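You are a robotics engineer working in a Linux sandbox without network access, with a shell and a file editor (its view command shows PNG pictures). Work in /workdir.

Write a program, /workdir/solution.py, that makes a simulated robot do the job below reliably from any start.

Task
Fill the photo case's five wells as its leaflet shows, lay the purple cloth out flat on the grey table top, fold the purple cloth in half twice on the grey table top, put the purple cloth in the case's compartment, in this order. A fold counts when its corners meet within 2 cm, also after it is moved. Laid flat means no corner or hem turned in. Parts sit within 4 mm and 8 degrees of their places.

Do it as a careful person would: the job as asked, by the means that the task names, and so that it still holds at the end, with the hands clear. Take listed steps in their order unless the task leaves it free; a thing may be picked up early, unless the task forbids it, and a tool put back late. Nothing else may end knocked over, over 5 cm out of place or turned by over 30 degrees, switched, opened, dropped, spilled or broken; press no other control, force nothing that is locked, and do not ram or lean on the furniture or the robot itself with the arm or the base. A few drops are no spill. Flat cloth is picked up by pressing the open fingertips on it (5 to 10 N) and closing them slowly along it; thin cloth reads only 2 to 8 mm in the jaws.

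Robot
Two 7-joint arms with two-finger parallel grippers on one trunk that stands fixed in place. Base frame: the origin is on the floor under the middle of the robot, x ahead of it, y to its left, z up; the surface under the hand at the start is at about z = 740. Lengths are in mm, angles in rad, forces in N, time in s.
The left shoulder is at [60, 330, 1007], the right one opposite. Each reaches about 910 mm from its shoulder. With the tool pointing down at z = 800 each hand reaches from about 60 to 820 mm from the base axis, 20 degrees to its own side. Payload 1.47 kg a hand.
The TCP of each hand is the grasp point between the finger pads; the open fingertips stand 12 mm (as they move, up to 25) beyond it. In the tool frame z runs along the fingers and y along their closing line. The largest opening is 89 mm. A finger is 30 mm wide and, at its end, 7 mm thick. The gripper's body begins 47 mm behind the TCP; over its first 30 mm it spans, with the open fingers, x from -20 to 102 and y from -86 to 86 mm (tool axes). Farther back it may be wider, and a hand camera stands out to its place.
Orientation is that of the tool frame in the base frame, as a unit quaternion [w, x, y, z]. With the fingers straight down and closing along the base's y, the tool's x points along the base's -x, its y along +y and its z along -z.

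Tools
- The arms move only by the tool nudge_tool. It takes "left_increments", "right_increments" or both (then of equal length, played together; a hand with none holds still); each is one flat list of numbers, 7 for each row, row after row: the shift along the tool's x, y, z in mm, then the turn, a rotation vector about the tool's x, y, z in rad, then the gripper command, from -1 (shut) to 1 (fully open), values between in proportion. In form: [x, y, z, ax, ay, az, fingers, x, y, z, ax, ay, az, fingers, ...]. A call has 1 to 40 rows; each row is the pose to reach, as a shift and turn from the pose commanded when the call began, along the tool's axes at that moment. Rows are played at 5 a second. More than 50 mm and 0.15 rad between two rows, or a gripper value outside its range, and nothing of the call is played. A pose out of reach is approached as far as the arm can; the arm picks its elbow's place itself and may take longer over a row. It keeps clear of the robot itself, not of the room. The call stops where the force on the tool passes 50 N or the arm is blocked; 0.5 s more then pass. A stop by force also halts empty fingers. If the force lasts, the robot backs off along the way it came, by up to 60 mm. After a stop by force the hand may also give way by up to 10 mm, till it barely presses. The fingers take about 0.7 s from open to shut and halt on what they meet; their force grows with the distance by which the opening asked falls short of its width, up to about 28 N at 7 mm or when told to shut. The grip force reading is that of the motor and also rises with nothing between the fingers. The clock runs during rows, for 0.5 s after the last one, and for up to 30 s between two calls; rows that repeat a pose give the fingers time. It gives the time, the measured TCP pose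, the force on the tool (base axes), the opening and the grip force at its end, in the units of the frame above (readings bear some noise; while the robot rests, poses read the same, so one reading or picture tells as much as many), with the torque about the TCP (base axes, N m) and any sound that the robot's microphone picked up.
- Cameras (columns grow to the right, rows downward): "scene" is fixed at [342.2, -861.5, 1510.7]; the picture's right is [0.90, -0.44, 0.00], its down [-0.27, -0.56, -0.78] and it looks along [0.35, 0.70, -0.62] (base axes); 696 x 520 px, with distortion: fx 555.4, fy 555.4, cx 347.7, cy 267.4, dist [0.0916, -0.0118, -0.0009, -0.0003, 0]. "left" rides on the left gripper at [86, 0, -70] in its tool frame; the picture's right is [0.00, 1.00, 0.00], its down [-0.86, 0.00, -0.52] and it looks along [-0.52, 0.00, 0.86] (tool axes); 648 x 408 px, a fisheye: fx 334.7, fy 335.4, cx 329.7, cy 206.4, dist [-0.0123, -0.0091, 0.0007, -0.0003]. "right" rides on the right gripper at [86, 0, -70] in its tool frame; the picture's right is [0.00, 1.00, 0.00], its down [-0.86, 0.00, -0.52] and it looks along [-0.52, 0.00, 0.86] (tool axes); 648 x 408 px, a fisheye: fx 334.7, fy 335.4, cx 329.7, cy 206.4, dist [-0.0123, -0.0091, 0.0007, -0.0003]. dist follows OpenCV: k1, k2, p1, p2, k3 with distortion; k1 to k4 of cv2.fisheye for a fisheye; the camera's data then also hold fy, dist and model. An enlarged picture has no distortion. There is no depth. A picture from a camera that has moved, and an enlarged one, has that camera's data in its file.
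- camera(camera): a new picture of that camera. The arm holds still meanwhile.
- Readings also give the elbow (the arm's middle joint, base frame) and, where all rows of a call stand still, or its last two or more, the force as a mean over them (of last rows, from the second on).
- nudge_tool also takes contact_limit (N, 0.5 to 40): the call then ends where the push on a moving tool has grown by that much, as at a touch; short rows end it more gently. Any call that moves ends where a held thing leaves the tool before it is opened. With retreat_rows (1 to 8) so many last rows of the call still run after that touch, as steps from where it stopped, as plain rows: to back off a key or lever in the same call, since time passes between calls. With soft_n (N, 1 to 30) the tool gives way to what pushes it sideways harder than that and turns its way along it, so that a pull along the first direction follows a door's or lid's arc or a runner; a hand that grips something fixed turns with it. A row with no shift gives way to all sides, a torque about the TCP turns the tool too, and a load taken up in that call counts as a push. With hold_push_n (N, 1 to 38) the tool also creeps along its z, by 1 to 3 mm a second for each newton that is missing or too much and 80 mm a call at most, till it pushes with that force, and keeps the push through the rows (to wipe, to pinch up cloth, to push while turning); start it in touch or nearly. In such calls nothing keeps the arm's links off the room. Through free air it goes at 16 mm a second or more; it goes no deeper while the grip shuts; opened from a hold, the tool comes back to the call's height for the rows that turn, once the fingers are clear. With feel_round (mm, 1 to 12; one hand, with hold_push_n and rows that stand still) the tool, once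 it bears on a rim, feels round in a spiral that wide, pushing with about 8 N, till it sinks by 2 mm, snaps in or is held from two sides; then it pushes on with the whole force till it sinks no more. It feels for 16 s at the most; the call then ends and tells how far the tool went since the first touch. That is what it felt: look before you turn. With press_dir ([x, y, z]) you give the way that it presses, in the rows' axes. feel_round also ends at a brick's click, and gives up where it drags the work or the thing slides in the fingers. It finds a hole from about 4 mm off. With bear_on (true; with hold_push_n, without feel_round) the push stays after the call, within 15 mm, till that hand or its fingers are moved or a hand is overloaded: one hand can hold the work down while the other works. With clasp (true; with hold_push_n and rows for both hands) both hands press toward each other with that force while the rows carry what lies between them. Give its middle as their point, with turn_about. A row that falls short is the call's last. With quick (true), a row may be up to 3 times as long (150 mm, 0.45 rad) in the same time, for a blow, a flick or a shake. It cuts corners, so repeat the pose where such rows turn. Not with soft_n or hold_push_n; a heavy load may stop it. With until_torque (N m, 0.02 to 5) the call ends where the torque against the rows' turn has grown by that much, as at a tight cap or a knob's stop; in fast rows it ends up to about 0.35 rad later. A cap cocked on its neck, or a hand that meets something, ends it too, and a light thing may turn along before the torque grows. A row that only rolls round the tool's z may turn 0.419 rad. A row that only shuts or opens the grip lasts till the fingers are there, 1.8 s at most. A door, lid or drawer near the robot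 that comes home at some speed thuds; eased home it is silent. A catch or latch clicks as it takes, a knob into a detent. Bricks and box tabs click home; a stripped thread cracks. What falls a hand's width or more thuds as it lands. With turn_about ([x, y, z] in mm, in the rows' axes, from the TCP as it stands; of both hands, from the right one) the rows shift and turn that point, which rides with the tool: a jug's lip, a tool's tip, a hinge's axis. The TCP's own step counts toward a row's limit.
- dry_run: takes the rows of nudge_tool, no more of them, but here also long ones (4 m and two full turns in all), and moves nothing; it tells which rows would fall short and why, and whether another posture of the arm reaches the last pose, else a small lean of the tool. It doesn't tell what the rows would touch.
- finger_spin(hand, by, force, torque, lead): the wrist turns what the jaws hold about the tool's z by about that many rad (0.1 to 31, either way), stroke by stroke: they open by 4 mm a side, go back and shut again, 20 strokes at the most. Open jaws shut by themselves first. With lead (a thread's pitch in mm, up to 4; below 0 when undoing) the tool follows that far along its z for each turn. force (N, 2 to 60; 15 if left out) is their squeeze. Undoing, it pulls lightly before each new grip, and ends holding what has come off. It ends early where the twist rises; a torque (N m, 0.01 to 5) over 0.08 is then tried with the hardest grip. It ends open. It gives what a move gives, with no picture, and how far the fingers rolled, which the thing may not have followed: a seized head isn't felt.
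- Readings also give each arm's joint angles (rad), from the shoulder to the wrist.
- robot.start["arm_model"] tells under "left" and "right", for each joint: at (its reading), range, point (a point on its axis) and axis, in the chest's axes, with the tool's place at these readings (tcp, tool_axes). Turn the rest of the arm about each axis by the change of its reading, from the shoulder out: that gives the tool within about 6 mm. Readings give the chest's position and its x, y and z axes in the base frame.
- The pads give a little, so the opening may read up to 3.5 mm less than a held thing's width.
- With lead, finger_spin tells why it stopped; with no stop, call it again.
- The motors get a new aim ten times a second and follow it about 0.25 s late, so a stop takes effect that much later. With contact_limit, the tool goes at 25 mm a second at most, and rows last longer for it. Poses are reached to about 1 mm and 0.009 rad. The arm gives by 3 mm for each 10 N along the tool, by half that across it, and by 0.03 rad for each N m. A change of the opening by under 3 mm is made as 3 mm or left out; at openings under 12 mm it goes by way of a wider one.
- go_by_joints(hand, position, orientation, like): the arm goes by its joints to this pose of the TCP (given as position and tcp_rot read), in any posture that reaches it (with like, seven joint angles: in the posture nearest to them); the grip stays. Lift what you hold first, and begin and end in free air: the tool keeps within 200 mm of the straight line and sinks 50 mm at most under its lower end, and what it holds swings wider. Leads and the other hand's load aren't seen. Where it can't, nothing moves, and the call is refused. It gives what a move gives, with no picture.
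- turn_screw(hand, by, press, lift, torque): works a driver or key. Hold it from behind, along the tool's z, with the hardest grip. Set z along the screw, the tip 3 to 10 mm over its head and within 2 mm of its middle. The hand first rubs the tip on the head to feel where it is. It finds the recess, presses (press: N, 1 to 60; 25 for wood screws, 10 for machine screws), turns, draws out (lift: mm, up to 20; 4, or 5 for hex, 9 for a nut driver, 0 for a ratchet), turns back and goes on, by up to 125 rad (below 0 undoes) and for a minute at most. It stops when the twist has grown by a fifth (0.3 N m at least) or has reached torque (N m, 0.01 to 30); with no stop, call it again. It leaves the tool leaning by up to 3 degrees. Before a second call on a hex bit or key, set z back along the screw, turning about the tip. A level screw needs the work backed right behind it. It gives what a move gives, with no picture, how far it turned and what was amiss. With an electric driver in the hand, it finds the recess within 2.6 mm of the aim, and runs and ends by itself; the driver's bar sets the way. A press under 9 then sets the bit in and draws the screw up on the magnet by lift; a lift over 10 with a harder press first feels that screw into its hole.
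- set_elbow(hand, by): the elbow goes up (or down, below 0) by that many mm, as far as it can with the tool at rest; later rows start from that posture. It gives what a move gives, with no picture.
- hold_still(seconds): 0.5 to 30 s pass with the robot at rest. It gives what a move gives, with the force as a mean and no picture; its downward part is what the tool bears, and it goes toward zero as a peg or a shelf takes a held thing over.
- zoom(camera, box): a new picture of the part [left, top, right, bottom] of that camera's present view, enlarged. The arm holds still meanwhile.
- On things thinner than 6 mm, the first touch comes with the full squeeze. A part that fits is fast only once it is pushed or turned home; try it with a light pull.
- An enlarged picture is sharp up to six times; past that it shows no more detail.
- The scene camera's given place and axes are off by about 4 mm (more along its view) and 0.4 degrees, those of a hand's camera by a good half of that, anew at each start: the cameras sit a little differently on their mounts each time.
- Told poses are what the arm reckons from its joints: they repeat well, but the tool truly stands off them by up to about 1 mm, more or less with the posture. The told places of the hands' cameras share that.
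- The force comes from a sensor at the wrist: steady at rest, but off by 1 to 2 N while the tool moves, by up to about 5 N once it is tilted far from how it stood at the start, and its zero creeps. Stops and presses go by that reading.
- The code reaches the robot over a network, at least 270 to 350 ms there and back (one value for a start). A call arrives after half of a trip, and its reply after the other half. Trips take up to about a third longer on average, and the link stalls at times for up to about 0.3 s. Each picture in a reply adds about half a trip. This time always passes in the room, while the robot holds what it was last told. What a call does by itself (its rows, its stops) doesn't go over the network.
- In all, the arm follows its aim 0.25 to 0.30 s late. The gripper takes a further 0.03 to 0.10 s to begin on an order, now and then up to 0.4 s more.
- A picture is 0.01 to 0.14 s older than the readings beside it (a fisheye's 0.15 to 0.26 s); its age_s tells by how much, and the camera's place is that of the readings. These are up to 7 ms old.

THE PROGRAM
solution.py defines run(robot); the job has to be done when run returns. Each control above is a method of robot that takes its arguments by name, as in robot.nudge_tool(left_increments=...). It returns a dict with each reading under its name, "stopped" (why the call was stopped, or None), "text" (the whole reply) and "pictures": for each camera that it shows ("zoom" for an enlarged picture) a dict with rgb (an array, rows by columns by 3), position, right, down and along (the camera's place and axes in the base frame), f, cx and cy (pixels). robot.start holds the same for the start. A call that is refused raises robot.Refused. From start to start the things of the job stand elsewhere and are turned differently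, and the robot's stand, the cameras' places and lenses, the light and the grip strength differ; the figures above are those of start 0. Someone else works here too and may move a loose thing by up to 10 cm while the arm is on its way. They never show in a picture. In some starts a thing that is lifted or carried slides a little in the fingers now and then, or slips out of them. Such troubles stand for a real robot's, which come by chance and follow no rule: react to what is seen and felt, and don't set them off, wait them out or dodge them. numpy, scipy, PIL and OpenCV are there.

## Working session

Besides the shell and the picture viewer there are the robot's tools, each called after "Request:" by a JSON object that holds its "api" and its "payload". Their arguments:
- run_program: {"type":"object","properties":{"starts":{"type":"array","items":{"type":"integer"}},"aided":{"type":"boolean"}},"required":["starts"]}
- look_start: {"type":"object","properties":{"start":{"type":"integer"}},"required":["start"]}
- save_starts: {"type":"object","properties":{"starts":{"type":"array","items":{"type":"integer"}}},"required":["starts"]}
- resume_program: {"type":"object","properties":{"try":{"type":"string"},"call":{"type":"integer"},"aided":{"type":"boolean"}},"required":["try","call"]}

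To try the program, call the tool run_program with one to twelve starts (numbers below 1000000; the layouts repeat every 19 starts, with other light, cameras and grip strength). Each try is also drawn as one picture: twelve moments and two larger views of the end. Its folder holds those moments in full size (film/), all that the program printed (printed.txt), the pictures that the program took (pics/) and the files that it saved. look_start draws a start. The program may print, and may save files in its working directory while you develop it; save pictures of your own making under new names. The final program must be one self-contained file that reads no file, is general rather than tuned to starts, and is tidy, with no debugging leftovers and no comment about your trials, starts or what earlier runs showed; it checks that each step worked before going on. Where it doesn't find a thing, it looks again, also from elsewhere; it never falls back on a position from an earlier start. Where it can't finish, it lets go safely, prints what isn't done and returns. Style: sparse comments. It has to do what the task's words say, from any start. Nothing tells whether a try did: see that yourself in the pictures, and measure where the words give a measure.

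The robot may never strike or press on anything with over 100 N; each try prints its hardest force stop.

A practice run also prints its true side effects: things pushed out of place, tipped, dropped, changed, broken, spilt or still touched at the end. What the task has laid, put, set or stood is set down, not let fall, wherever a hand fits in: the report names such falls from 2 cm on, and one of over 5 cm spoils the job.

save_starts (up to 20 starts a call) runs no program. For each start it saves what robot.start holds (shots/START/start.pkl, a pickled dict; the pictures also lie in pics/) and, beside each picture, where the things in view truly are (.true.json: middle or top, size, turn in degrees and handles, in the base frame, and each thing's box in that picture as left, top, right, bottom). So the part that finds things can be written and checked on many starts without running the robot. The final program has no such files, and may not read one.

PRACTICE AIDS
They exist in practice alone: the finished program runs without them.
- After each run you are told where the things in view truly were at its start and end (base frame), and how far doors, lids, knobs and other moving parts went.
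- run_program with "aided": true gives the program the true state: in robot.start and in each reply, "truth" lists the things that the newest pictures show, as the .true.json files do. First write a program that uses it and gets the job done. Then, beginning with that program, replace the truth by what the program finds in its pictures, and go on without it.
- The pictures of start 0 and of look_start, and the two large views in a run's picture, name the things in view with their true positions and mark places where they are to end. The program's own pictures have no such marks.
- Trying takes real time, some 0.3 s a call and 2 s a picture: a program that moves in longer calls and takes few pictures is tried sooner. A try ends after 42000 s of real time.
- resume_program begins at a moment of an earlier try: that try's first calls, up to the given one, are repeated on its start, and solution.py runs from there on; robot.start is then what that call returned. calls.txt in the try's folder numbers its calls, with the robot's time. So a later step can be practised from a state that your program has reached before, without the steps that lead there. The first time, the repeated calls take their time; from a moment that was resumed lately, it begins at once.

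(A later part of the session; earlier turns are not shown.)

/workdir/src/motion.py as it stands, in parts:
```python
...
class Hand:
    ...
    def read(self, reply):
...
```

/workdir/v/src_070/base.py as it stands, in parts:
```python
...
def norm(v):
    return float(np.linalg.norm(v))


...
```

```bash
cd /workdir; for s in 380 381 382 383 389 390 393 396 397 398; do echo "== $s"; grep -E "F1Z|STRIP|REP|PHASE again|CURL|  tidy|  stow|settle" runs/072_start$s/log.txt | cut -c1-190; done
```

```text
== 380
PHASE again
  CURL [(2, 2), (5, 0), (-2, 0), (4, 0)] 0.0
  F1Z ['B0', 'T0', 'T0', 'B0']
  STRIP lat [-3.0, -6.0, 5.0, 4.0] along [169.0, 177.0, -170.0, -177.0] z [0.0, 1.0, 1.0, 1.0] inset 11
  STRIP lat [-4.0, -7.0, 6.0, 5.0] along [170.0, 177.0, -170.0, -177.0] z [0.0, 1.0, 1.0, 1.0] inset 21
  REP seen fwd [15.0, -7.0, -7.0, -1.0] lat [2.0, -4.0, -3.0, 6.0] z [1.0, 0.0, 4.0, 4.0] max 23 [88.9, 32.0]
  tidy 270
  REP seen fwd [1.0, -1.0, -1.0, 0.0] lat [-7.0, 3.0, 0.0, 3.0] z [0.0, 0.0, 4.0, 4.0] max 11 [88.9, 32.0]
  stow 0.0 right -90 [[561.0, 168.0, 767.0], [601.0, -20.0, 829.0], [622.0, -215.0, 781.0]] [40, 40, 40, 40, 40, 40, 40, 40, 40, 40, 40]
  REP seen fwd [0.0, -1.0, -2.0, 3.0] lat [-3.0, 3.0, -1.0, 2.0] z [5.0, 6.0, 9.0, 10.0] max 7 [88.9, 88.9]
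== 381
PHASE again
  CURL [(0, -2), (2, 0), (11, 12), (0, 0)] 0.2
  F1Z ['T0', 'T12', 'B0', 'B-2']
  STRIP lat [-1.0, 2.0, -1.0, 0.0] along [162.0, 172.0, -173.0, -176.0] z [13.0, 3.0, 0.0, 1.0] inset 10
  STRIP lat [-1.0, 2.0, -0.0, -1.0] along [163.0, 173.0, -173.0, -176.0] z [13.0, 3.0, 0.0, 0.0] inset 21
  REP seen fwd [23.0, -6.0, -7.0, -10.0] lat [-20.0, 11.0, 5.0, 5.0] z [0.0, 0.0, 7.0, 7.0] max 42 [31.6, 86.4]
  tidy 270
  REP seen fwd [1.0, -1.0, -0.0, 1.0] lat [-3.0, 5.0, -2.0, 0.0] z [0.0, 0.0, 2.0, 2.0] max 8 [88.7, 31.6]
  stow 1.1 right -90 [[471.0, 82.0, 767.0], [627.0, -134.0, 829.0], [612.0, -386.0, 781.0]] [40, 40, 40, 40, 40, 40, 40, 40, 40, 40, 40]
  REP seen fwd [1.0, -2.0, -0.0, 2.0] lat [-1.0, 4.0, -2.0, -1.0] z [5.0, 6.0, 7.0, 8.0] max 6 [88.7, 88.7]
== 382
PHASE again
  CURL [(0, 0), (3, 0), (1, 0), (0, 0)] 0.0
  F1Z ['B0', 'T0', 'T0', 'B0']
  STRIP lat [-2.0, -1.0, 2.0, 0.0] along [173.0, 172.0, -171.0, -170.0] z [2.0, 1.0, 2.0, 3.0] inset 11
  REP seen fwd [13.0, -3.0, -7.0, -3.0] lat [1.0, -2.0, -1.0, 1.0] z [1.0, 0.0, 4.0, 5.0] max 20 [88.8, 31.6]
  tidy 270
  REP seen fwd [4.0, 3.0, -3.0, -3.0] lat [-3.0, 5.0, 0.0, -2.0] z [0.0, 0.0, 3.0, 4.0] max 10 [88.8, 31.6]
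  stow 0.1 right -92 [[453.0, 85.0, 767.0], [506.0, -122.0, 829.0], [548.0, -335.0, 781.0]] [40, 40, 40, 40, 40, 40, 40, 40, 40, 40, 40]
  REP seen fwd [1.0, 0.0, -1.0, -0.0] lat [-2.0, 4.0, -0.0, -1.0] z [5.0, 5.0, 9.0, 10.0] max 7 [88.4, 88.8]
== 383
PHASE again
  CURL [(2, 3), (2, 0), (0, 0), (1, 0)] 0.0
  F1Z ['B0', 'T0', 'T1', 'B0']
  STRIP lat [1.0, -1.0, -2.0, 2.0] along [173.0, 174.0, -171.0, -171.0] z [1.0, 0.0, 4.0, 4.0] inset 10
  STRIP lat [1.0, -0.0, -3.0, 1.0] along [173.0, 174.0, -172.0, -172.0] z [1.0, 0.0, 4.0, 4.0] inset 20
  REP seen fwd [9.0, 5.0, -8.0, -6.0] lat [8.0, -16.0, 3.0, 5.0] z [0.0, -1.0, 7.0, 7.0] max 25 [88.8, 32.1]
  tidy 270
  REP seen fwd [1.0, -1.0, -0.0, 1.0] lat [0.0, -1.0, -0.0, 1.0] z [0.0, 0.0, 9.0, 9.0] max 9 [88.5, 32.1]
  stow 5.8 right -90 [[485.0, 175.0, 767.0], [372.0, -26.0, 832.0], [561.0, -54.0, 786.0]] [40, 44, 42, 40, 38, 36, 34, 32, 4, 14, 20]
  REP seen fwd [-1.0, 0.0, 0.0, 0.0] lat [1.0, -2.0, -1.0, 1.0] z [5.0, 5.0, 11.0, 12.0] max 8 [88.5, 88.8]
== 389
PHASE again
  CURL [(7, 13), (1, 0), (0, 0), (0, 0)] 0.0
  F1Z ['B0', 'B0', 'T0', 'T13']
  STRIP lat [-0.0, -0.0, 4.0, -4.0] along [175.0, 173.0, -173.0, -162.0] z [1.0, 0.0, 0.0, 14.0] inset 11
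  REP seen fwd [2.0, -5.0, -7.0, 10.0] lat [3.0, -2.0, 3.0, -4.0] z [0.0, 0.0, 1.0, 16.0] max 24 [32.3, 88.3]
  tidy 270
  REP seen fwd [-1.0, -1.0, -4.0, 7.0] lat [4.0, 1.0, 4.0, -8.0] z [0.0, 1.0, 2.0, 16.0] max 22 [88.8, 32.3]
  tidy 270
  REP seen fwd [-1.0, -1.0, -4.0, 7.0] lat [4.0, 1.0, 4.0, -8.0] z [0.0, 1.0, 2.0, 16.0] max 22 [88.8, 32.3]
  tidy 270
  REP seen fwd [-1.0, -1.0, -5.0, 7.0] lat [4.0, 1.0, 3.0, -9.0] z [0.0, 0.0, 2.0, 15.0] max 21 [88.3, 32.0]
PHASE again
  REP seen fwd [-20.0, 23.0, -62.0, 59.0] lat [56.0, 84.0, -5.0, -135.0] z [12.0, 0.0, 0.0, 32.0] max 224 [88.8, 50.4]
  CURL [(-2, 0), (3, 6), (2, 0), (2, 13)] 0.0
  CURL [(1, 0), (9, 2), (10, 0), (8, 12)] 0.2
  F1Z ['B0', 'T12', 'T0', 'B2']
  STRIP lat [4.0, 3.0, -1.0, -6.0] along [174.0, 172.0, -173.0, -165.0] z [0.0, 0.0, 7.0, 13.0] inset 21
  REP seen fwd [5.0, -5.0, -3.0, 4.0] lat [5.0, -1.0, 1.0, -6.0] z [0.0, 1.0, 7.0, 13.0] max 17 [32.3, 88.8]
  tidy 270
  REP seen fwd [1.0, -2.0, -2.0, 4.0] lat [5.0, 2.0, 1.0, -9.0] z [0.0, 4.0, 8.0, 14.0] max 20 [88.8, 32.3]
  tidy 270
  REP seen fwd [1.0, -2.0, -2.0, 3.0] lat [6.0, 3.0, 2.0, -10.0] z [0.0, 4.0, 8.0, 15.0] max 22 [88.3, 32.3]
  stow 0.1 right -89 [[395.0, 37.0, 767.0], [442.0, -167.0, 829.0], [500.0, -371.0, 781.0]] [40, 40, 40, 40, 40, 40, 40, 40, 40, 40, 40]
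== 390
PHASE again
  CURL [(-1, 0), (0, 0), (4, 0), (4, 0)] 0.0
  F1Z ['T0', 'T0', 'B0', 'B0']
  STRIP lat [1.0, -2.0, 0.0, 0.0] along [175.0, 168.0, -174.0, -165.0] z [0.0, 0.0, 3.0, 2.0] inset 11
  STRIP lat [0.0, -2.0, 1.0, 1.0] along [175.0, 169.0, -174.0, -166.0] z [0.0, 0.0, 3.0, 2.0] inset 21
  REP seen fwd [10.0, -4.0, -8.0, 2.0] lat [5.0, -8.0, 2.0, 1.0] z [0.0, 0.0, 4.0, 4.0] max 20 [88.9, 32.4]
  tidy 270
  REP seen fwd [-1.0, -0.0, -2.0, 4.0] lat [4.0, -3.0, 1.0, -2.0] z [0.0, 1.0, 4.0, 4.0] max 9 [88.6, 32.4]
  stow 1.7 right -90 [[560.0, 126.0, 767.0], [582.0, -23.0, 832.0], [591.0, -175.0, 787.0]] [40, 37, 34, 30, 27, 24, 21, 18, 14, 11, 8]
  REP seen fwd [-1.0, 0.0, -3.0, 3.0] lat [4.0, -2.0, 2.0, -3.0] z [5.0, 6.0, 8.0, 9.0] max 8 [88.6, 88.6]
== 393
PHASE again
  CURL [(2, 4), (1, 0), (0, 0), (0, 0)] 0.0
  F1Z ['B0', 'T4', 'T0', 'B0']
  STRIP lat [-2.0, -1.0, 2.0, 1.0] along [170.0, 173.0, -173.0, -173.0] z [5.0, 1.0, 0.0, 1.0] inset 11
  STRIP lat [-2.0, -2.0, 3.0, 1.0] along [171.0, 173.0, -172.0, -172.0] z [5.0, 1.0, 0.0, 1.0] inset 20
  STRIP lat [-3.0, -2.0, 4.0, 1.0] along [171.0, 173.0, -173.0, -172.0] z [5.0, 1.0, 0.0, 1.0] inset 14
  REP seen fwd [9.0, -4.0, -4.0, -2.0] lat [2.0, -1.0, -2.0, 1.0] z [0.0, 0.0, 1.0, 1.0] max 14 [88.8, 32.0]
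  tidy 270
  REP seen fwd [-1.0, -0.0, -1.0, 2.0] lat [-4.0, 4.0, -1.0, 0.0] z [0.0, 0.0, 1.0, 2.0] max 8 [88.8, 32.0]
  stow 0.0 right -92 [[483.0, 169.0, 767.0], [501.0, -50.0, 829.0], [484.0, -274.0, 781.0]] [40, 40, 40, 40, 40, 40, 40, 40, 40, 40, 40]
  REP seen fwd [-1.0, -1.0, -1.0, 2.0] lat [-2.0, 3.0, -1.0, -0.0] z [5.0, 5.0, 7.0, 7.0] max 5 [88.8, 88.8]
== 396
PHASE again
  CURL [(3, 3), (-1, 0), (3, 0), (4, 6)] 0.0
  F1Z ['T0', 'B0', 'B2', 'T6']
  STRIP lat [-1.0, -5.0, 1.0, 5.0] along [173.0, 174.0, -170.0, -172.0] z [1.0, 0.0, 2.0, 6.0] inset 10
  REP seen fwd [8.0, -4.0, -4.0, -1.0] lat [5.0, -3.0, -3.0, 0.0] z [0.0, 0.0, 5.0, 9.0] max 14 [88.6, 32.0]
  tidy 270
  REP seen fwd [2.0, -1.0, -1.0, 1.0] lat [2.0, -1.0, -1.0, 0.0] z [0.0, 0.0, 4.0, 9.0] max 9 [88.9, 32.0]
  stow 1.7 right -92 [[559.0, 172.0, 767.0], [572.0, 13.0, 833.0], [551.0, -149.0, 787.0]] [40, 37, 34, 30, 27, 24, 21, 18, 14, 11, 8]
  REP seen fwd [1.0, -1.0, -2.0, 2.0] lat [2.0, -2.0, -1.0, 1.0] z [5.0, 5.0, 10.0, 15.0] max 11 [88.9, 88.6]
== 397
PHASE again
  CURL [(1, 0), (1, 0), (-1, 0), (-1, 0)] 0.0
  F1Z ['B0', 'B0', 'T0', 'T0']
  STRIP lat [1.0, 2.0, -2.0, -1.0] along [174.0, 168.0, -176.0, -173.0] z [0.0, 0.0, 0.0, 0.0] inset 10
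  REP seen fwd [10.0, -0.0, -8.0, -2.0] lat [5.0, -5.0, -1.0, 1.0] z [0.0, 0.0, 2.0, 3.0] max 20 [88.7, 32.4]
  tidy 0
  REP seen fwd [2.0, 2.0, -2.0, -0.0] lat [0.0, 0.0, 2.0, -2.0] z [0.0, 1.0, 2.0, 3.0] max 5 [88.7, 32.4]
  stow 5.2 right 1 [[474.0, 99.0, 769.0], [613.0, 2.0, 832.0], [624.0, -175.0, 783.0]] [44, 44, 44, 44, 44, 44, 44, 44, 52, 52, 41]
  REP seen fwd [2.0, -0.0, -2.0, 0.0] lat [1.0, -0.0, -2.0, 2.0] z [5.0, 6.0, 7.0, 8.0] max 5 [88.7, 88.7]
== 398
PHASE again
  CURL [(-1, 0), (14, 0), (2, 0), (6, 8)] 1.0
  F1Z ['B0', 'B0', 'T0', 'T5']
  STRIP lat [-2.0, -4.0, 4.0, 2.0] along [175.0, 168.0, -175.0, -166.0] z [2.0, 1.0, 1.0, 7.0] inset 11
  REP seen fwd [10.0, 5.0, -12.0, -3.0] lat [10.0, -20.0, 6.0, 4.0] z [1.0, 0.0, 2.0, 9.0] max 32 [88.7, 32.0]
  tidy 270
  REP seen fwd [-4.0, 10.0, -7.0, 2.0] lat [5.0, -14.0, 7.0, 3.0] z [0.0, 0.0, 2.0, 10.0] max 27 [88.7, 32.0]
  stow 0.5 right -91 [[438.0, 179.0, 767.0], [571.0, -39.0, 829.0], [627.0, -286.0, 781.0]] [40, 40, 40, 40, 40, 40, 40, 40, 40, 40, 40]
  REP seen fwd [-5.0, 7.0, -6.0, 3.0] lat [6.0, -16.0, 8.0, 2.0] z [5.0, 5.0, 7.0, 15.0] max 26 [88.7, 88.7]
```

```bash
cd /workdir; python3 story.py '072*' | cut -c1-900
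```

```text
== runs/072_start380
225/8m !slip!slip!slip 25 | 243/12m AGAINs0°!slip(140) 42 | 258/16m s0°(266) 69 | 274/18m s90°(292) 99 z0,0,0,-8 488,444 | 290/21m s180°(281) 98 z0,-18,0,0 481,468 | 293/21m  99 z0,-18,0,0 481,468 | 304/22m d 96 z0,-18,0,0 466,477 | 319/24m s0° 99 z0,0,0,0 475,485 | 332/25m d 98 z0,0,2,0 488,471 | 335/25m  98 z0,0,2,0 488,471 | 359/26m  98 z0,0,0,0 488,475 | 374/28m F1 50 pairs[7, 9] | 387/30m F20.0 49 max354 | 398/31m  50 | 418/34m F22.9[3.1,2.9]409[3.1,2.9] 25 max23 | 436/36m STOW[3.6]T270 25 max11 | 456/38m STOW[3.1] 26 max7 | SUCCESS
== runs/072_start381
149/5m  22 | 167/10m AGAINs0°!slip(270) 73 | 183/13m s180°(312) 102 z0,21,-1,-1 487,459 | 186/13m  102 z0,21,-1,-1 487,459 | 197/13m d 104 z0,12,0,-2 485,478 | 200/13m  104 z0,12,0,-2 485,478 | 214/14m  104 z0,12,0,-2 485,478 | 229/16m F1 51 pairs[3, 14] | 242/18m F22.4 50 max347 | 253/19m  51 | 275/23m F26.0[3.6,2.7]265[3.6,2.4] 26 max42 | 292/25m STOW[3.6]T270 26 max8 | 314/27m STOW[3.2] 26 max6 | SUCCESS
== runs/072_start382
180/6m  29 | 197/11m AGAINs0°(301) 82 | 210/12m s90°!slip 84 | 227/15m s90°(307) 97 z0,1,0,-10 484,414 | 243/18m s0°(298) 98 z0,0,0,0 482,471 | 246/18m  98 z0,0,0,0 482,471 | 262/19m d 99 z0,0,0,0 477,488 | 265/19m  99 z0,0,0,0 477,488 | 294/20m  99 z0,0,0,0 478,489 | 310/23m F1 50 pairs[2, 2] | 333/26m F24.8[3.6,4.0]323[3.6,4.0] 25 max20 | 351/29m STOW[3.2]T270 25 max10 | 371/31m STOW[3.6] 25 max7 | SUCCESS
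== runs/072_start383
189/7m !slip 22 | 205/12m AGAINs0°(259) 74 | 220/14m s180°(275) 90 z0,6,0,0 469,443 | 235/17m s0°(304) 99 z0,1,4,3 479,471 | 249/19m s0° 102 z0,3,0,0 479,483 | 253/19m  102 z0,3,0,0 479,483 | 257/19m d 102 z0,3,0,0 479,483 | 287/21m  103 z0,0,1,0 478,483 | 302/23m F1 51 pairs[2, 4] | 316/24m F22.4 49 max344 | 327/25m  51 | 347/31m F24.8[3.9,2.7]338[3.9,2.7] 26 max25 | 365/33m STOW[3.3]T270 25 max9 | 387/35m STOW[3.3] 26 max8 | SUCCESS
== runs/072_start385
STOPPED the ball head could not be put in its well
== runs/072_start389
190/7m  22 | 207/11m AGAINs0°(227) 72 | 222/14m s180°(301) 99 z0,0,0,11 490,435 | 237/16m s0°(307) 98 z0,0,0,9 488,451 | 253/19m s180°(308) 101 z0,0,0,14 492,471 | 256/19m  101 z0,0,0,14 492,471 | 268/20m d 101 z0,0,0,13 484,479 | 271/20m  100 z0,0,0,13 484,479 | 294/21m  101 z0,0,0,13 483,479 | 309/23m F1 50 pairs[2, 20] | 332/28m F22.9[5.1,2.9]323[5.1,2.9] 26 max24 | 351/31m STOW[3.2]T270 25 max22 | 374/33m STOW[5.6]T270 25 max22 | 394/35m STOW[3.5]T270 25 max21 | 415/37m STOWAGAIN[1.3][1.3]!slip 29 max224 | 432/41m s90°(279) 86 z6,0,0,0 472,391 | 446/43m s270° 100 z2,15,0,0 487,441 | 462/46m s270°(304) 91 z22,15,0,14 463,420 | 478/48m s165° 101 z0,9,-1,0 486,461 | 492/50m s270° 101 z0,13,0,6 484,458 | 495/50m d 101 z0,13,0,6 484,458 | 523/51m  101 z0,10,0,4 484,455 | 537/53m s0° 92 z17,11,0,31 465,417 | 550/55m s270° 91 z21,11,0,17 459,412 | 565/57m s270°(287) 101 z0,12,0,12 484,462 |
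== runs/072_start390
152/5m  19 | 170/11m AGAINs180°(177) 33 | 187/14m s0°(105) 56 | 202/18m s0°(239) 97 z0,5,0,0 474,408 | 217/20m s0° 102 z0,0,0,0 487,473 | 220/20m  102 z0,0,0,0 487,473 | 224/20m d 102 z0,0,0,0 487,473 | 253/22m  102 z0,0,0,0 489,473 | 269/24m F1 51 pairs[8, 9] | 283/26m F20.0 50 max349 | 294/27m  51 | 314/30m F22.9[3.2,2.9]305[3.2,2.5] 26 max20 | 332/32m STOW[3.6]T270 25 max9 | 352/34m STOW[3.2] 25 max8 | SUCCESS
== runs/072_start393
155/5m  22 | 173/10m AGAINs345°!slip(319) 37 | 192/14m s345°(332) 50 | 207/16m s105° 47 | 222/19m s105°(253) 68 | 237/22m s330°(306) 98 z0,4,0,0 483,459 | 240/22m  98 z0,4,0,0 483,459 | 251/23m d 100 z0,4,0,0 475,487 | 254/23m  100 z0,4,0,0 475,487 | 284/24m  100 z0,4,0,0 474,486 | 298/26m F1 50 pairs[1, 5] | 310/28m F22.0 48 max346 | 321/29m  50 | 335/31m F22.4 48 max345 | 346/32m  50 | 366/35m F27.2[4.0,2.8]357[4.0,2.8] 25 max14 | 384/37m STOW[3.6]T270 25 max8 | 404/39m STOW[3.2] 26 max5 | SUCCESS
== runs/072_start395
STOPPED the ball head was not found
== runs/072_start396
154/5m  21 | 171/10m AGAINs0°(188) 55 | 187/13m s180°(204) 82 | 203/16m s0°(296) 98 z0,0,0,0 482,440 | 219/18m s180°(277) 98 z0,0,0,0 479,429 | 234/20m s0°(308) 97 z0,0,1,7 475,449 | 247/22m s0°!slip 92 z0,0,1,7 479,421 | 261/24m s180° 100 z0,0,2,2 482,469 | 265/24m  100 z0,0,2,2 482,469 | 277/25m d 102 z0,0,3,6 482,487 | 280/25m  102 z0,0,3,6 482,487 | 309/26m  102 z0,0,2,6 483,488 | 324/29m F1 51 pairs[5, 6] | 346/32m F22.9[4.0,2.9]337[4.0,2.9] 26 max14 | 364/35m STOW[3.6]T270 25 max9 | 384/36m STOW[4.0] 26 max11 | SUCCESS
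== runs/072_start397
167/5m  23 | 182/10m AGAINs0°(295) 78 | 198/13m s180°(306) 100 z0,0,0,0 489,392 | 213/15m s105°(314) 101 z0,0,0,0 486,425 | 229/18m s0°(276) 102 z0,0,0,0 487,484 | 232/18m  102 z0,0,0,0 487,484 | 236/18m d 102 z0,0,0,0 487,484 | 263/20m  102 z0,0,0,0 487,482 | 277/22m F1 51 pairs[3, 6] | 297/26m F22.9[3.2,2.9]288[3.2,2.9] 26 max20 | 314/28m STOW[3.6]T0 25 max5 | 334/30m STOW[3.2] 25 max5 | SUCCESS
== runs/072_start398
138/4m  23 | 155/9m AGAINs0°(222) 63 | 171/12m s90°(247) 78 | 187/15m s0°(276) 92 z0,0,0,1 469,431 | 203/18m s0°(309) 104 z0,0,0,8 487,467 | 206/18m  103 z0,0,0,8 487,467 | 210/18m d 103 z0,0,0,8 487,467 | 233/19m  103 z0,0,0,5 488,467 | 249/22m F1 52 pairs[7, 11] | 270/25m F24.4[3.6,4.4]261[3.6,4.1] 26 max32 | 287/27m STOW[3.6]T270 25 max27 | 310/30m STOW[3.2] 25 max26 | SUCCESS
```

```bash
cd /workdir; awk '/^\[20[3-9]\]/{p=1} p' runs/072_start398/log.txt | grep -v -E "^\[[0-9]+\] \{" | cut -c1-250 | head -120
```

```text
[203] zoom {camera: left, box: [198.0, 44.0, 456.0, 301.0]} real=1.0/1105
survey [537.8, 135.4] 103.5 [([699.0, -40.0], 0.1), ([713.0, 307.0], 0.0), ([370.0, 311.0], 0.0), ([366.0, -35.0], 0.0)] [341, 344, 348, 347]
   true [[717, 310, 741], [702, -28, 741], [370, -32, 741], [376, 306, 749]] 0.99 755.0 d [338, 332, 338, 341, 487, 467]
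  oblong [341.5, 344.3, 347.0, 348.3] 3.0 4.0 -7.1937995
[205] camera {camera: left} real=1.0/1110
[206] zoom {camera: left, box: [168.0, 23.0, 490.0, 344.0]} real=1.0/1111
survey [540.1, 142.2] 103.3 [([701.0, -33.0], 0.1), ([716.0, 314.0], 0.0), ([372.0, 317.0], 0.0), ([369.0, -29.0], 0.0)] [340, 345, 349, 346]
   true [[717, 310, 741], [702, -28, 741], [370, -32, 741], [376, 306, 749]] 0.99 755.0 d [338, 332, 338, 341, 487, 467]
  left mount [2.8, -2.8, 1.4]
  diagonals 486.0 489.1
  oblong [339.4, 344.1, 346.0, 349.6] 2.0 4.0 -7.1937995
[209] camera {camera: left} real=1.0/1118
[210] zoom {camera: left, box: [199.0, 50.0, 458.0, 309.0]} real=0.9/1119
survey [540.2, 139.4] 103.2 [([699.0, -38.0], 0.2), ([715.0, 311.0], 0.1), ([372.0, 313.0], 0.3), ([369.0, -31.0], 0.0)] [340, 346, 347, 345]
   true [[717, 310, 741], [702, -28, 741], [370, -32, 741], [376, 306, 749]] 0.99 755.0 d [338, 332, 338, 341, 487, 467]
[213] camera {camera: right} real=1.0/1125
  room [721.5, -66.0] [556.3, -205.9] 9.7 [536.1, 24.9]
  curls [([369.0, -35.0], np.float64(-0.7)), ([708.0, -36.0], np.float64(14.0)), ([718.0, 307.0], np.float64(2.1)), ([369.0, 311.0], np.float64(6.0))] [np.float64(1.0), np.float64(1.0), np.float64(2.6), np.float64(2.6)]
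  CURL [(-1, 0), (14, 0), (2, 0), (6, 8)] 1.0
  IRON [368.8, -34.6] -0.7 1.3 [0.6, 0.4, 0.5]
[218] camera {camera: right} real=0.9/1144
  IRON [718.5, 307.5] 2.1 1.0 [0.0, 0.2, 1.3]
[223] camera {camera: left} real=1.1/1161
  IRON [368.9, 311.4] 6.0 1.4 [0.2, 0.2, 1.3]
[228] camera {camera: left} real=1.1/1178
[230] camera {camera: left} real=0.9/1181
[232] camera {camera: left} real=0.9/1184
[233] zoom {camera: left, box: [199.0, 51.0, 458.0, 310.0]} real=1.0/1185
survey [541.4, 138.5] 103.3 [([703.0, -37.0], 0.0), ([718.0, 310.0], 0.0), ([373.0, 314.0], 0.0), ([369.0, -32.0], 0.0)] [341, 344, 348, 346]
   true [[718, 310, 741], [702, -28, 741], [370, -32, 741], [376, 307, 746]] 0.99 755.0 d [338, 332, 339, 342, 488, 467]
  oblong [340.9, 344.3, 346.3, 348.0] 3.0 3.0 -7.5906997
PHASE fold the cloth
  way 6.0 [('r', [539.0, -14.0], -91), ('l', [544.0, 289.0], -91)] -1 -> [560.0, 150.0] 0 [[0, 0, 0, 0, 0, 0, 0], [0, 0, 0, 0, 0, 0, 0]]
[234] set_elbow {hand: right, by: 46.102226310226456} real=4.1/1195 t=536.8 R[370.2,-429.1,1032.3] F[0.3,0.4,-0.4] w10.0 q[0.1,-0.6,-0.3,2.3,-0.2,1.3,-2.2]
[235] set_elbow {hand: left, by: 13.18802423050505} real=1.2/1196 t=538.2 L[497.6,137.4,1139.0] F[0.9,0.1,0.7] w88.7 q[-0.1,-0.4,0.5,2.0,0.0,1.0,0.4]
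[237] camera {camera: right} real=1.0/1200
  match 0 709
  pinched [2.4, 2.4]
   true [[699, 314, 741], [694, -28, 741], [389, -32, 741], [397, 310, 746]] 0.91 758.0 d [342, 305, 342, 302, 465, 450]
  lifted [2.4, 2.4]
  w [2.4, 2.4]
   true [[364, 327, 742], [365, -15, 742], [363, -21, 743], [366, 319, 748]] 0.48 792.0 d [342, 6, 340, 10, 348, 334]
[245] camera {camera: right} real=3.3/1326
[246] camera {camera: left} real=1.0/1327
  F1Z ['B0', 'B0', 'T0', 'T5']
[248] camera {camera: left} real=0.9/1331
[249] zoom {camera: left, box: [198.0, 47.0, 458.0, 306.0]} real=1.1/1332
survey [487.7, 150.3] 51.7 [([578.0, -20.0], 0.0), ([579.0, 318.0], 0.0), ([407.0, 327.0], 0.0), ([405.0, -23.0], 0.0)] [171, 340, 173, 349]
   true [[406, 327, 742], [407, -16, 742], [405, -23, 743], [408, 318, 748]] 0.51 748.0 d [343, 7, 341, 11, 350, 334]
  oblong [170.9, 173.0, 339.7, 349.4] 3.0 4.0 -5.0
  step 1.6124517
  step 2.1407037
  step 1.5326262
  step 0.731951
PHASE fold the cloth again
  way 8.5 [('r', [423.0, 152.0], 359), ('l', [562.0, 149.0], 179)] 269 -> [545.0, 25.0] 285 [[20, 20, 20, 20, 17, 21, 21], [10, 9, 9, 9, 9, 9, 0]]
  STRIP lat [-2.0, -4.0, 4.0, 2.0] along [175.0, 168.0, -175.0, -166.0] z [2.0, 1.0, 1.0, 7.0] inset 11
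[250] set_elbow {hand: left, by: 16.896065539153028} real=10.4/1361 t=596.1 L[436.0,149.8,1139.5] F[0.7,0.1,0.8] w88.7 q[0.2,-0.5,0.3,2.2,-0.1,1.1,0.5]
[252] camera {camera: right} real=1.2/1366
  match 0 765
  crease 4.4
  LOOP 0
[257] zoom {camera: right, box: [143.0, 102.0, 519.0, 407.0]} real=2.7/1430
  LOOP 257
[259] zoom {camera: right, box: [143.0, 97.0, 513.0, 407.0]} real=2.4/1443
  LOOP 259
[261] zoom {camera: right, box: [144.0, 97.0, 513.0, 407.0]} real=3.2/1458
  pinched [3.6, 4.4] 261
  w [3.6, 4.1]
   true [[393, 191, 742], [424, 181, 741], [397, 167, 741], [398, 182, 749]] 0.23 800.0 d [33, 30, 17, 12, 24, 27]
[266] camera {camera: right} real=0.8/1539
[267] camera {camera: left} real=0.9/1539
[269] camera {camera: left} real=0.8/1543
[270] zoom {camera: left, box: [243.0, 92.0, 424.0, 273.0]} real=0.8/1543
survey [518.4, 89.0] 26.0 [([463.0, -19.0], 0.0), ([625.0, 34.0], 0.0), ([575.0, 198.0], 0.0), ([407.0, 145.0], 0.2)] [175, 170, 172, 174]
   true [[410, 146, 743], [440, 136, 741], [412, 124, 742], [415, 138, 750]] 0.26 759.0 d [32, 30, 16, 12, 22, 27]
  REP seen fwd [10.0, 5.0, -12.0, -3.0] lat [10.0, -20.0, 6.0, 4.0] z [1.0, 0.0, 2.0, 9.0] max 32 [88.7, 32.0]
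  oblong [169.9, 172.2, 173.9, 174.7] 2.8 4.1969 -4.0
PHASE put the cloth in the compartment
[273] camera {camera: right} real=0.8/1548
  room [721.5, -66.0] [556.5, -205.9] 9.6 [517.8, 45.0]
  oblong [169.9, 172.2, 173.9, 174.7] 2.8 4.1969 -4.0
  step 2.4451435
  step 0.88979304
  step 2.235186
  step 1.4511406
  way 4.0 [('r', [542.0, 14.0], -162)] -72 -> [440.0, 200.0] 270 [[0, 0, 0, 0, 0, 0, 0]]
[275] camera {camera: right} real=0.8/1556
  match 0 826
  scoop height [np.float64(-3.1415872221015206)]
  scooped [3.6]
  tidy 270
  w [3.2]
   true [[357, 386, 743], [378, 369, 741], [359, 383, 741], [361, 378, 751]] 0.24 786.0 d [27, 24, 11, 12, 4, 22]
[284] camera {camera: right} real=1.0/1663
[286] camera {camera: left} real=0.9/1667
[287] zoom {camera: left, box: [233.0, 79.0, 431.0, 276.0]} real=1.1/1668
survey [439.9, 273.6] 25.4 [([522.0, 188.0], 0.0), ([528.0, 357.0], 0.0), ([357.0, 361.0], 0.0), ([357.0, 190.0], 0.0)] [167, 171, 171, 173]
   true [[354, 362, 743], [375, 345, 741], [356, 359, 741], [358, 353, 751]] 0.26 751.0 d [27, 24, 12, 13, 4, 21]
[290] camera {camera: right} real=0.9/1674
  room [721.5, -66.0] [556.3, -205.5] 9.6 [441.0, 273.5]
  REP seen fwd [-4.0, 10.0, -7.0, 2.0] lat [5.0, -14.0, 7.0, 3.0] z [0.0, 0.0, 2.0, 10.0] max 27 [88.7, 32.0]
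[293] camera {camera: right} real=1.0/1679
  room [721.5, -66.0] [556.5, -205.3] 9.7 [441.0, 273.5]
  inside 490.3
  oblong [167.5, 171.1, 171.5, 172.8] 2.0 2.0 -2.8
PHASE put the cloth in the compartment
[296] camera {camera: right} real=0.9/1684
  room [721.5, -66.0] [556.3, -205.6] 9.6 [441.0, 273.5]
  oblong [167.5, 171.1, 171.5, 172.8] 2.0 2.0 -2.8
  step 1.6037554
  step 1.4616996
  step 1.9994571
  step 3.2463164
  oblong [167.5, 171.1, 171.5, 172.8] 2.0 2.0 -2.8
  step 1.6037554
  step 1.4616996
  step 1.9994571
  step 3.2463164
  stow 0.5 right -91 [[438.0, 179.0, 767.0], [571.0, -39.0, 829.0], [627.0, -286.0, 781.0]] [40, 40, 40, 40, 40, 40, 40, 40, 40, 40, 40]
```

```bash
cd /workdir; cat dev.py | head -80; cat v/png.py; cat > v/curlstat.py <<'E'
import glob,re,sys,ast
import numpy as np
rows=[]
for f in sorted(glob.glob('runs/0[6-7]*_start*/log.txt')):
    L=open(f).read().split('\n'); true=None; ob=None; zs=[]
    for i,l in enumerate(L):
        m=re.match(r'\[(\d+)\] zoom',l)
        if m: zs.append(int(m.group(1)))
        if l.startswith('   true'): true=np.array(ast.literal_eval(l[8:l.index(']]')+2]),float)
        if l.startswith('  oblong'): ob=l.split()[-1]
        if l.startswith('  curls'):
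            s=re.sub(r'np\.float64\(([^)]*)\)',r'\1',l[8:]); c=ast.literal_eval(s[:s.index(')]')+2])
            mid=true[:,:2].mean(0); F=np.array([xy for xy,_ in c]); 
            T=np.array([true[np.linalg.norm(true[:,:2]-xy,axis=1).argmin()] for xy in F])
            off=np.median(F-T[:,:2],0)
            nxt=[x for x in L[i+1:i+400] if re.match('PHASE|  neat',x)][:1]
            for k,(xy,z) in enumerate(c):
                out=(xy-mid)/np.linalg.norm(xy-mid)
                rows.append((f[5:-8],zs[-2:],k,z,T[k,2]-741,(xy-off-T[k,:2])@out,ob,nxt[0][:14] if nxt else ''))
for r in sorted(rows,key=lambda r:-r[5])[:45]: print(r[0],r[1],r[2],'stereo %5.1f truez %3d short %5.1f'%r[3:6],r[6],r[7])
print(len(rows)); print('--- by stereo')
for r in sorted(rows,key=lambda r:-r[3])[:50]: print(r[0],r[1],r[2],'stereo %5.1f truez %3d short %5.1f'%r[3:6],r[6],r[7])
E
python3 v/curlstat.py
```

```text
"""helpers for experiments"""
import sys,time,pickle,os,json
for _f in open('/workdir/src/ORDER').read().split(): exec(compile(open(f'/workdir/src/{_f}.py').read(),_f+'.py','exec'))
class Spy:
    """logs calls; keeps the truth if there is one"""
    def __init__(s,api):
        Spy.me=s; s._a=api; s.start=dict(api.start); s.Refused=api.Refused; s.n=0; s.truth={}; s.pics=[]; s.state=s.start
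        s.no=int(os.getcwd().split('start')[-1]); s0=f'/workdir/v/start{s.no}.pkl'
        if s.start.get('t')==0: pickle.dump(s.start,open(s0,'wb'))
        else:
            s0=pickle.load(open(s0,'rb')); s.start['arm_model']=s0['arm_model']; s.start['pictures']=s0['pictures']
        s.log=open('log.txt','w',buffering=1); s._t(s.start); s.t0=time.time()
        if 'left_position' not in s.start: s.start.update({k:v for k,v in s.hold_still(seconds=0.5).items() if k!='pictures'})
    def _t(s,r):
        for t in r.get('truth') or []: s.truth[t['name']]=t
    def say(s,*a): print(*a,file=s.log)
    def __getattr__(s,name):
        def call(**kw):
            if time.time()-s.t0>getattr(Spy,'cap',9e9): Spy.cap=9e9; raise GiveUp('CAP')
            t=time.time(); r=getattr(s._a,name)(**kw); s.n+=1; s._t(r)
            opts={k:(len(v)//7 if k.endswith('increments') else np.round(v).tolist() if k=='box' else v) for k,v in kw.items()}
            line=f"[{s.n}] {name} {opts} real={time.time()-t:.1f}/{time.time()-s.t0:.0f}".replace('_increments','').replace("'",'').replace('nudge_tool ','')
            if 'left_position' in r:
                s.state=r
                line+=f" t={r['t']}"
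                for h in ('left','right'):
                    if h+'_increments' in kw or kw.get('hand')==h: line+=f" {h[0].upper()}{r[h+'_position']} F{r[h+'_ft_force']} w{r[h+'_width']} q{np.round(r[h+'_joint angles'],1).tolist()}".replace(', ',',')
                extra=[l for l in r['text'].split('\n') if not l.startswith(('left_','right_','t:','chest','left joints','right joints'))]
                if extra: line+=' !! '+str(extra)[:170]
            elif name=='dry_run': line+=r['text']
            for c,p in r.get('pictures',{}).items():
                side=kw.get('camera'); q=dict(p); q['rgb']=cv2.imencode('.png',p['rgb'])[1]
                q.update(n=s.n,side=side,truth=dict(s.truth),tool=[s.state.get(f'{side}_{k}') for k in ('position','tcp_rot','width')])
                os.makedirs('pk',exist_ok=True); pickle.dump(q,open(f'pk/{s.n:03d}.pkl','wb'))
            s.say(line)
            return r
        return call
    def cloth(s):
        t=s.truth.get('purple cloth')
        if t: s.say('   true',np.int32(t['own_corners']).tolist(),t['lies_open'],t['top_z'],'d',[round(norm(np.subtract(t['own_corners'][i],t['own_corners'][j]))) for i,j in ((0,1),(1,2),(2,3),(3,0),(0,2),(1,3))]); return np.array(t['own_corners'])
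def cam_pose(cam_at,yaw,pitch):
    R=tool_axes(yaw,pitch); return np.array(cam_at,float)-R@CAMERA_IN_TOOL,R
def load(f):
    q=pickle.load(open(f,'rb')); q['rgb']=cv2.imdecode(q['rgb'],1); tool=None
    if q['tool'][0] is not None:
        w,x,y,z=q['tool'][1]; tool=(np.array(q['tool'][0]),Rotation.from_quat([x,y,z,w]).as_matrix(),q['tool'][2])
    v=View(q,tool); v.truth=q['truth']; v.side=q['side']; v.n=q['n']; v.width=q['tool'][2]; return v

def say(*a): print(*[np.round(x,1).tolist() if isinstance(x,(np.ndarray,float)) else x for x in a],file=Spy.me.log if hasattr(Spy,'me') else sys.stdout)
class TrueRoom:
    def __init__(s,x):
        sys.path.insert(0,'/workdir'); T={}
        for c in ['scene','left','right']:
            for t in json.load(open(f'/workdir/shots/{x.no%19}/pics/000_{c}.true.json'))['things']: T[t['name']]=t
        s.table=Box(T['grey table top']['top'],0,787,910); c=T['orange photo case']; s.case=Box(c['centre'],c['yaw']+90,336,216,766); s.cloth=np.array(T['purple cloth']['centre'][:2])
import glob
def views(d): return [load(f) for f in sorted(glob.glob(d+'/pk/*.pkl'))]
exec(open('/workdir/fake.py').read().split("if _"+"_name")[0])
def png(run,start,name):
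    p=f'/workdir/runs/{run:03d}_start{start}/pics/{name}'; j=json.load(open(p+'.json')); j['rgb']=cv2.imread(p+'.png')[:,:,::-1]; return View(j)
def aim(v,z=745): 
    a=v.axes[:,2]; return (v.origin+a*(z-v.origin[2])/a[2])[:2]
069_start223 [397, 400] 3 stereo  12.9 truez  14 short  12.6 -6.1969 PHASE fold the
072_start389 [492, 495] 1 stereo   3.5 truez   6 short  12.1 -10.984499   neat same 0 
072_start389 [492, 495] 3 stereo   1.9 truez  13 short  11.3 -10.984499   neat same 0 
069_start223 [397, 400] 1 stereo  10.5 truez  11 short  10.7 -6.1969 PHASE fold the
072_start398 [206, 210] 3 stereo   6.0 truez   8 short  10.6 -7.1937995 PHASE fold the
069_start213 [276, 280] 1 stereo  10.7 truez  13 short   9.6 -10.5907 PHASE fold the
069_start221 [225, 229] 1 stereo  13.1 truez  14 short   8.9 -4.3938 PHASE fold the
069_start223 [197, 201] 1 stereo  12.6 truez  12 short   8.6 -10.0 PHASE fold the
065_start173 [238, 241] 2 stereo  -1.1 truez   0 short   8.6 -8.7876 PHASE fold the
065_start168 [58, 62] 1 stereo  11.7 truez  13 short   8.1 -5.1969 PHASE fold the
072_start398 [206, 210] 1 stereo  14.0 truez   0 short   7.8 -7.1937995 PHASE fold the
069_start219 [223, 227] 2 stereo   4.3 truez   0 short   7.4 -4.9968996 PHASE fold the
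069_start217 [259, 263] 2 stereo  -3.0 truez   0 short   7.1 -9.390699 PHASE fold the
066_start182 [242, 246] 1 stereo   9.7 truez   0 short   6.7 -7.0 PHASE fold the
072_start381 [197, 200] 2 stereo  10.7 truez  12 short   6.7 -5.0 PHASE fold the
065_start166 [155, 159] 2 stereo   9.5 truez  11 short   6.1 -9.0 PHASE fold the
069_start212 [211, 215] 2 stereo  -1.5 truez   0 short   6.0 -7.7969 PHASE fold the
072_start389 [268, 271] 0 stereo   7.3 truez  13 short   5.7 -4.2 PHASE fold the
069_start214 [190, 194] 3 stereo   3.0 truez   2 short   5.7 -7.7969 PHASE fold the
066_start178 [218, 222] 2 stereo   2.7 truez   0 short   5.7 -4.3938 PHASE fold the
066_start182 [242, 246] 3 stereo   1.0 truez   0 short   5.3 -7.0 PHASE fold the
069_start223 [197, 201] 0 stereo   1.2 truez   0 short   5.1 -10.0 PHASE fold the
066_start179 [203, 206] 2 stereo  -2.2 truez   0 short   4.9 -4.1969 PHASE fold the
072_start390 [220, 224] 2 stereo   3.8 truez   0 short   4.6 -6.5906997 PHASE fold the
072_start381 [197, 200] 0 stereo  -0.4 truez  -2 short   4.5 -5.0 PHASE fold the
069_start221 [225, 229] 3 stereo   9.6 truez  12 short   4.5 -4.3938 PHASE fold the
069_start213 [276, 280] 2 stereo   2.8 truez   0 short   4.3 -10.5907 PHASE fold the
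065_start163 [100, 104] 0 stereo  -1.9 truez   0 short   4.3 -7.5906997 PHASE fold the
069_start223 [197, 201] 2 stereo  -1.5 truez   0 short   4.2 -10.0 PHASE fold the
069_start223 [197, 201] 3 stereo -11.7 truez   4 short   4.1 -10.0 PHASE fold the
072_start390 [220, 224] 0 stereo  -1.2 truez   0 short   3.8 -6.5906997 PHASE fold the
069_start221 [225, 229] 2 stereo   0.7 truez   0 short   3.8 -4.3938 PHASE fold the
065_start168 [58, 62] 0 stereo   1.1 truez   0 short   3.8 -5.1969 PHASE fold the
069_start214 [190, 194] 0 stereo   1.0 truez   0 short   3.6 -7.7969 PHASE fold the
069_start217 [259, 263] 0 stereo  -0.3 truez   0 short   3.6 -9.390699 PHASE fold the
066_start178 [218, 222] 1 stereo  -0.4 truez   0 short   3.5 -4.3938 PHASE fold the
066_start179 [203, 206] 0 stereo   0.3 truez  -2 short   3.5 -4.1969 PHASE fold the
072_start389 [633, 636] 3 stereo   7.7 truez  12 short   3.5 -8.196899 PHASE fold the
065_start171 [216, 219] 2 stereo   9.1 truez  14 short   3.4 -5.0 PHASE fold the
069_start223 [397, 400] 2 stereo  -0.8 truez   0 short   3.3 -6.1969 PHASE fold the
066_start187 [231, 235] 0 stereo  -0.4 truez   0 short   3.2 -6.5906997 PHASE fold the
072_start383 [253, 257] 1 stereo   1.9 truez   0 short   3.2 -4.9968996 PHASE fold the
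069_start222 [200, 203] 1 stereo   7.9 truez   9 short   3.0 -4.3938 PHASE fold the
069_start220 [240, 243] 1 stereo   5.3 truez   3 short   3.0 -2.0 PHASE fold the
065_start163 [100, 104] 2 stereo   1.8 truez   0 short   2.8 -7.5906997 PHASE fold the
192
--- by stereo
069_start212 [211, 215] 0 stereo  14.3 truez   5 short   1.8 -7.7969 PHASE fold the
072_start398 [206, 210] 1 stereo  14.0 truez   0 short   7.8 -7.1937995 PHASE fold the
069_start221 [225, 229] 1 stereo  13.1 truez  14 short   8.9 -4.3938 PHASE fold the
069_start223 [397, 400] 3 stereo  12.9 truez  14 short  12.6 -6.1969 PHASE fold the
069_start223 [197, 201] 1 stereo  12.6 truez  12 short   8.6 -10.0 PHASE fold the
065_start168 [58, 62] 1 stereo  11.7 truez  13 short   8.1 -5.1969 PHASE fold the
066_start184 [252, 256] 1 stereo  10.7 truez   0 short   2.4 -8.5938 PHASE fold the
069_start213 [276, 280] 1 stereo  10.7 truez  13 short   9.6 -10.5907 PHASE fold the
072_start381 [197, 200] 2 stereo  10.7 truez  12 short   6.7 -5.0 PHASE fold the
069_start223 [397, 400] 1 stereo  10.5 truez  11 short  10.7 -6.1969 PHASE fold the
066_start182 [242, 246] 1 stereo   9.7 truez   0 short   6.7 -7.0 PHASE fold the
069_start221 [225, 229] 3 stereo   9.6 truez  12 short   4.5 -4.3938 PHASE fold the
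072_start389 [633, 636] 2 stereo   9.6 truez   0 short   2.1 -8.196899 PHASE fold the
065_start166 [155, 159] 2 stereo   9.5 truez  11 short   6.1 -9.0 PHASE fold the
065_start167 [126, 129] 3 stereo   9.3 truez  11 short  -1.7 -2.0 PHASE fold the
065_start171 [216, 219] 2 stereo   9.1 truez  14 short   3.4 -5.0 PHASE fold the
072_start389 [633, 636] 1 stereo   9.0 truez   2 short   0.7 -8.196899 PHASE fold the
069_start222 [200, 203] 1 stereo   7.9 truez   9 short   3.0 -4.3938 PHASE fold the
072_start389 [633, 636] 3 stereo   7.7 truez  12 short   3.5 -8.196899 PHASE fold the
069_start215 [221, 225] 1 stereo   7.3 truez   0 short   2.5 -5.0 PHASE fold the
072_start389 [268, 271] 0 stereo   7.3 truez  13 short   5.7 -4.2 PHASE fold the
065_start171 [216, 219] 0 stereo   6.7 truez   9 short   1.3 -5.0 PHASE fold the
065_start169 [91, 100] 1 stereo   6.6 truez   0 short   1.0 -6.3938 PHASE fold the
066_start178 [218, 222] 3 stereo   6.2 truez   7 short   2.1 -4.3938 PHASE fold the
066_start182 [242, 246] 2 stereo   6.0 truez   4 short   1.8 -7.0 PHASE fold the
072_start398 [206, 210] 3 stereo   6.0 truez   8 short  10.6 -7.1937995 PHASE fold the
069_start218 [280, 288] 1 stereo   5.9 truez   7 short  -2.8 -5.3938 PHASE fold the
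069_start214 [190, 194] 2 stereo   5.8 truez   6 short   1.4 -7.7969 PHASE fold the
069_start219 [223, 227] 3 stereo   5.8 truez   7 short  -0.3 -4.9968996 PHASE fold the
069_start223 [397, 400] 0 stereo   5.5 truez   8 short   2.3 -6.1969 PHASE fold the
069_start220 [240, 243] 1 stereo   5.3 truez   3 short   3.0 -2.0 PHASE fold the
065_start166 [155, 159] 3 stereo   5.1 truez   2 short   1.3 -9.0 PHASE fold the
072_start380 [332, 335] 1 stereo   5.1 truez   0 short  -4.3 -3.1969 PHASE fold the
066_start180 [365, 368] 3 stereo   5.0 truez   9 short   1.1 -2.0 PHASE fold the
065_start167 [126, 129] 1 stereo   4.9 truez   4 short  -1.7 -2.0 PHASE fold the
065_start175 [81, 89] 1 stereo   4.5 truez   6 short  -1.1 -4.9968996 PHASE fold the
065_start171 [216, 219] 1 stereo   4.3 truez   6 short  -2.9 -5.0 PHASE fold the
069_start219 [223, 227] 2 stereo   4.3 truez   0 short   7.4 -4.9968996 PHASE fold the
072_start396 [277, 280] 3 stereo   4.2 truez   6 short   0.0 -4.1969 PHASE fold the
069_start215 [221, 225] 2 stereo   4.1 truez   4 short   0.4 -5.0 PHASE fold the
065_start172 [53, 61] 2 stereo   3.9 truez   5 short   2.1 -4.2 PHASE fold the
066_start187 [231, 235] 2 stereo   3.8 truez   0 short   0.4 -6.5906997 PHASE fold the
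072_start390 [220, 224] 2 stereo   3.8 truez   0 short   4.6 -6.5906997 PHASE fold the
072_start380 [332, 335] 3 stereo   3.7 truez   0 short  -2.9 -3.1969 PHASE fold the
072_start390 [220, 224] 3 stereo   3.6 truez   0 short   0.3 -6.5906997 PHASE fold the
072_start389 [492, 495] 1 stereo   3.5 truez   6 short  12.1 -10.984499   neat same 0 
072_start396 [277, 280] 0 stereo   3.5 truez   3 short   0.0 -4.1969 PHASE fold the
065_start170 [117, 121] 2 stereo   3.4 truez   0 short   0.0 -5.7938 PHASE fold the
065_start171 [216, 219] 3 stereo   3.3 truez   5 short  -6.2 -5.0 PHASE fold the
072_start382 [262, 265] 1 stereo   3.2 truez   0 short  -2.4 -2.8 PHASE fold the
```

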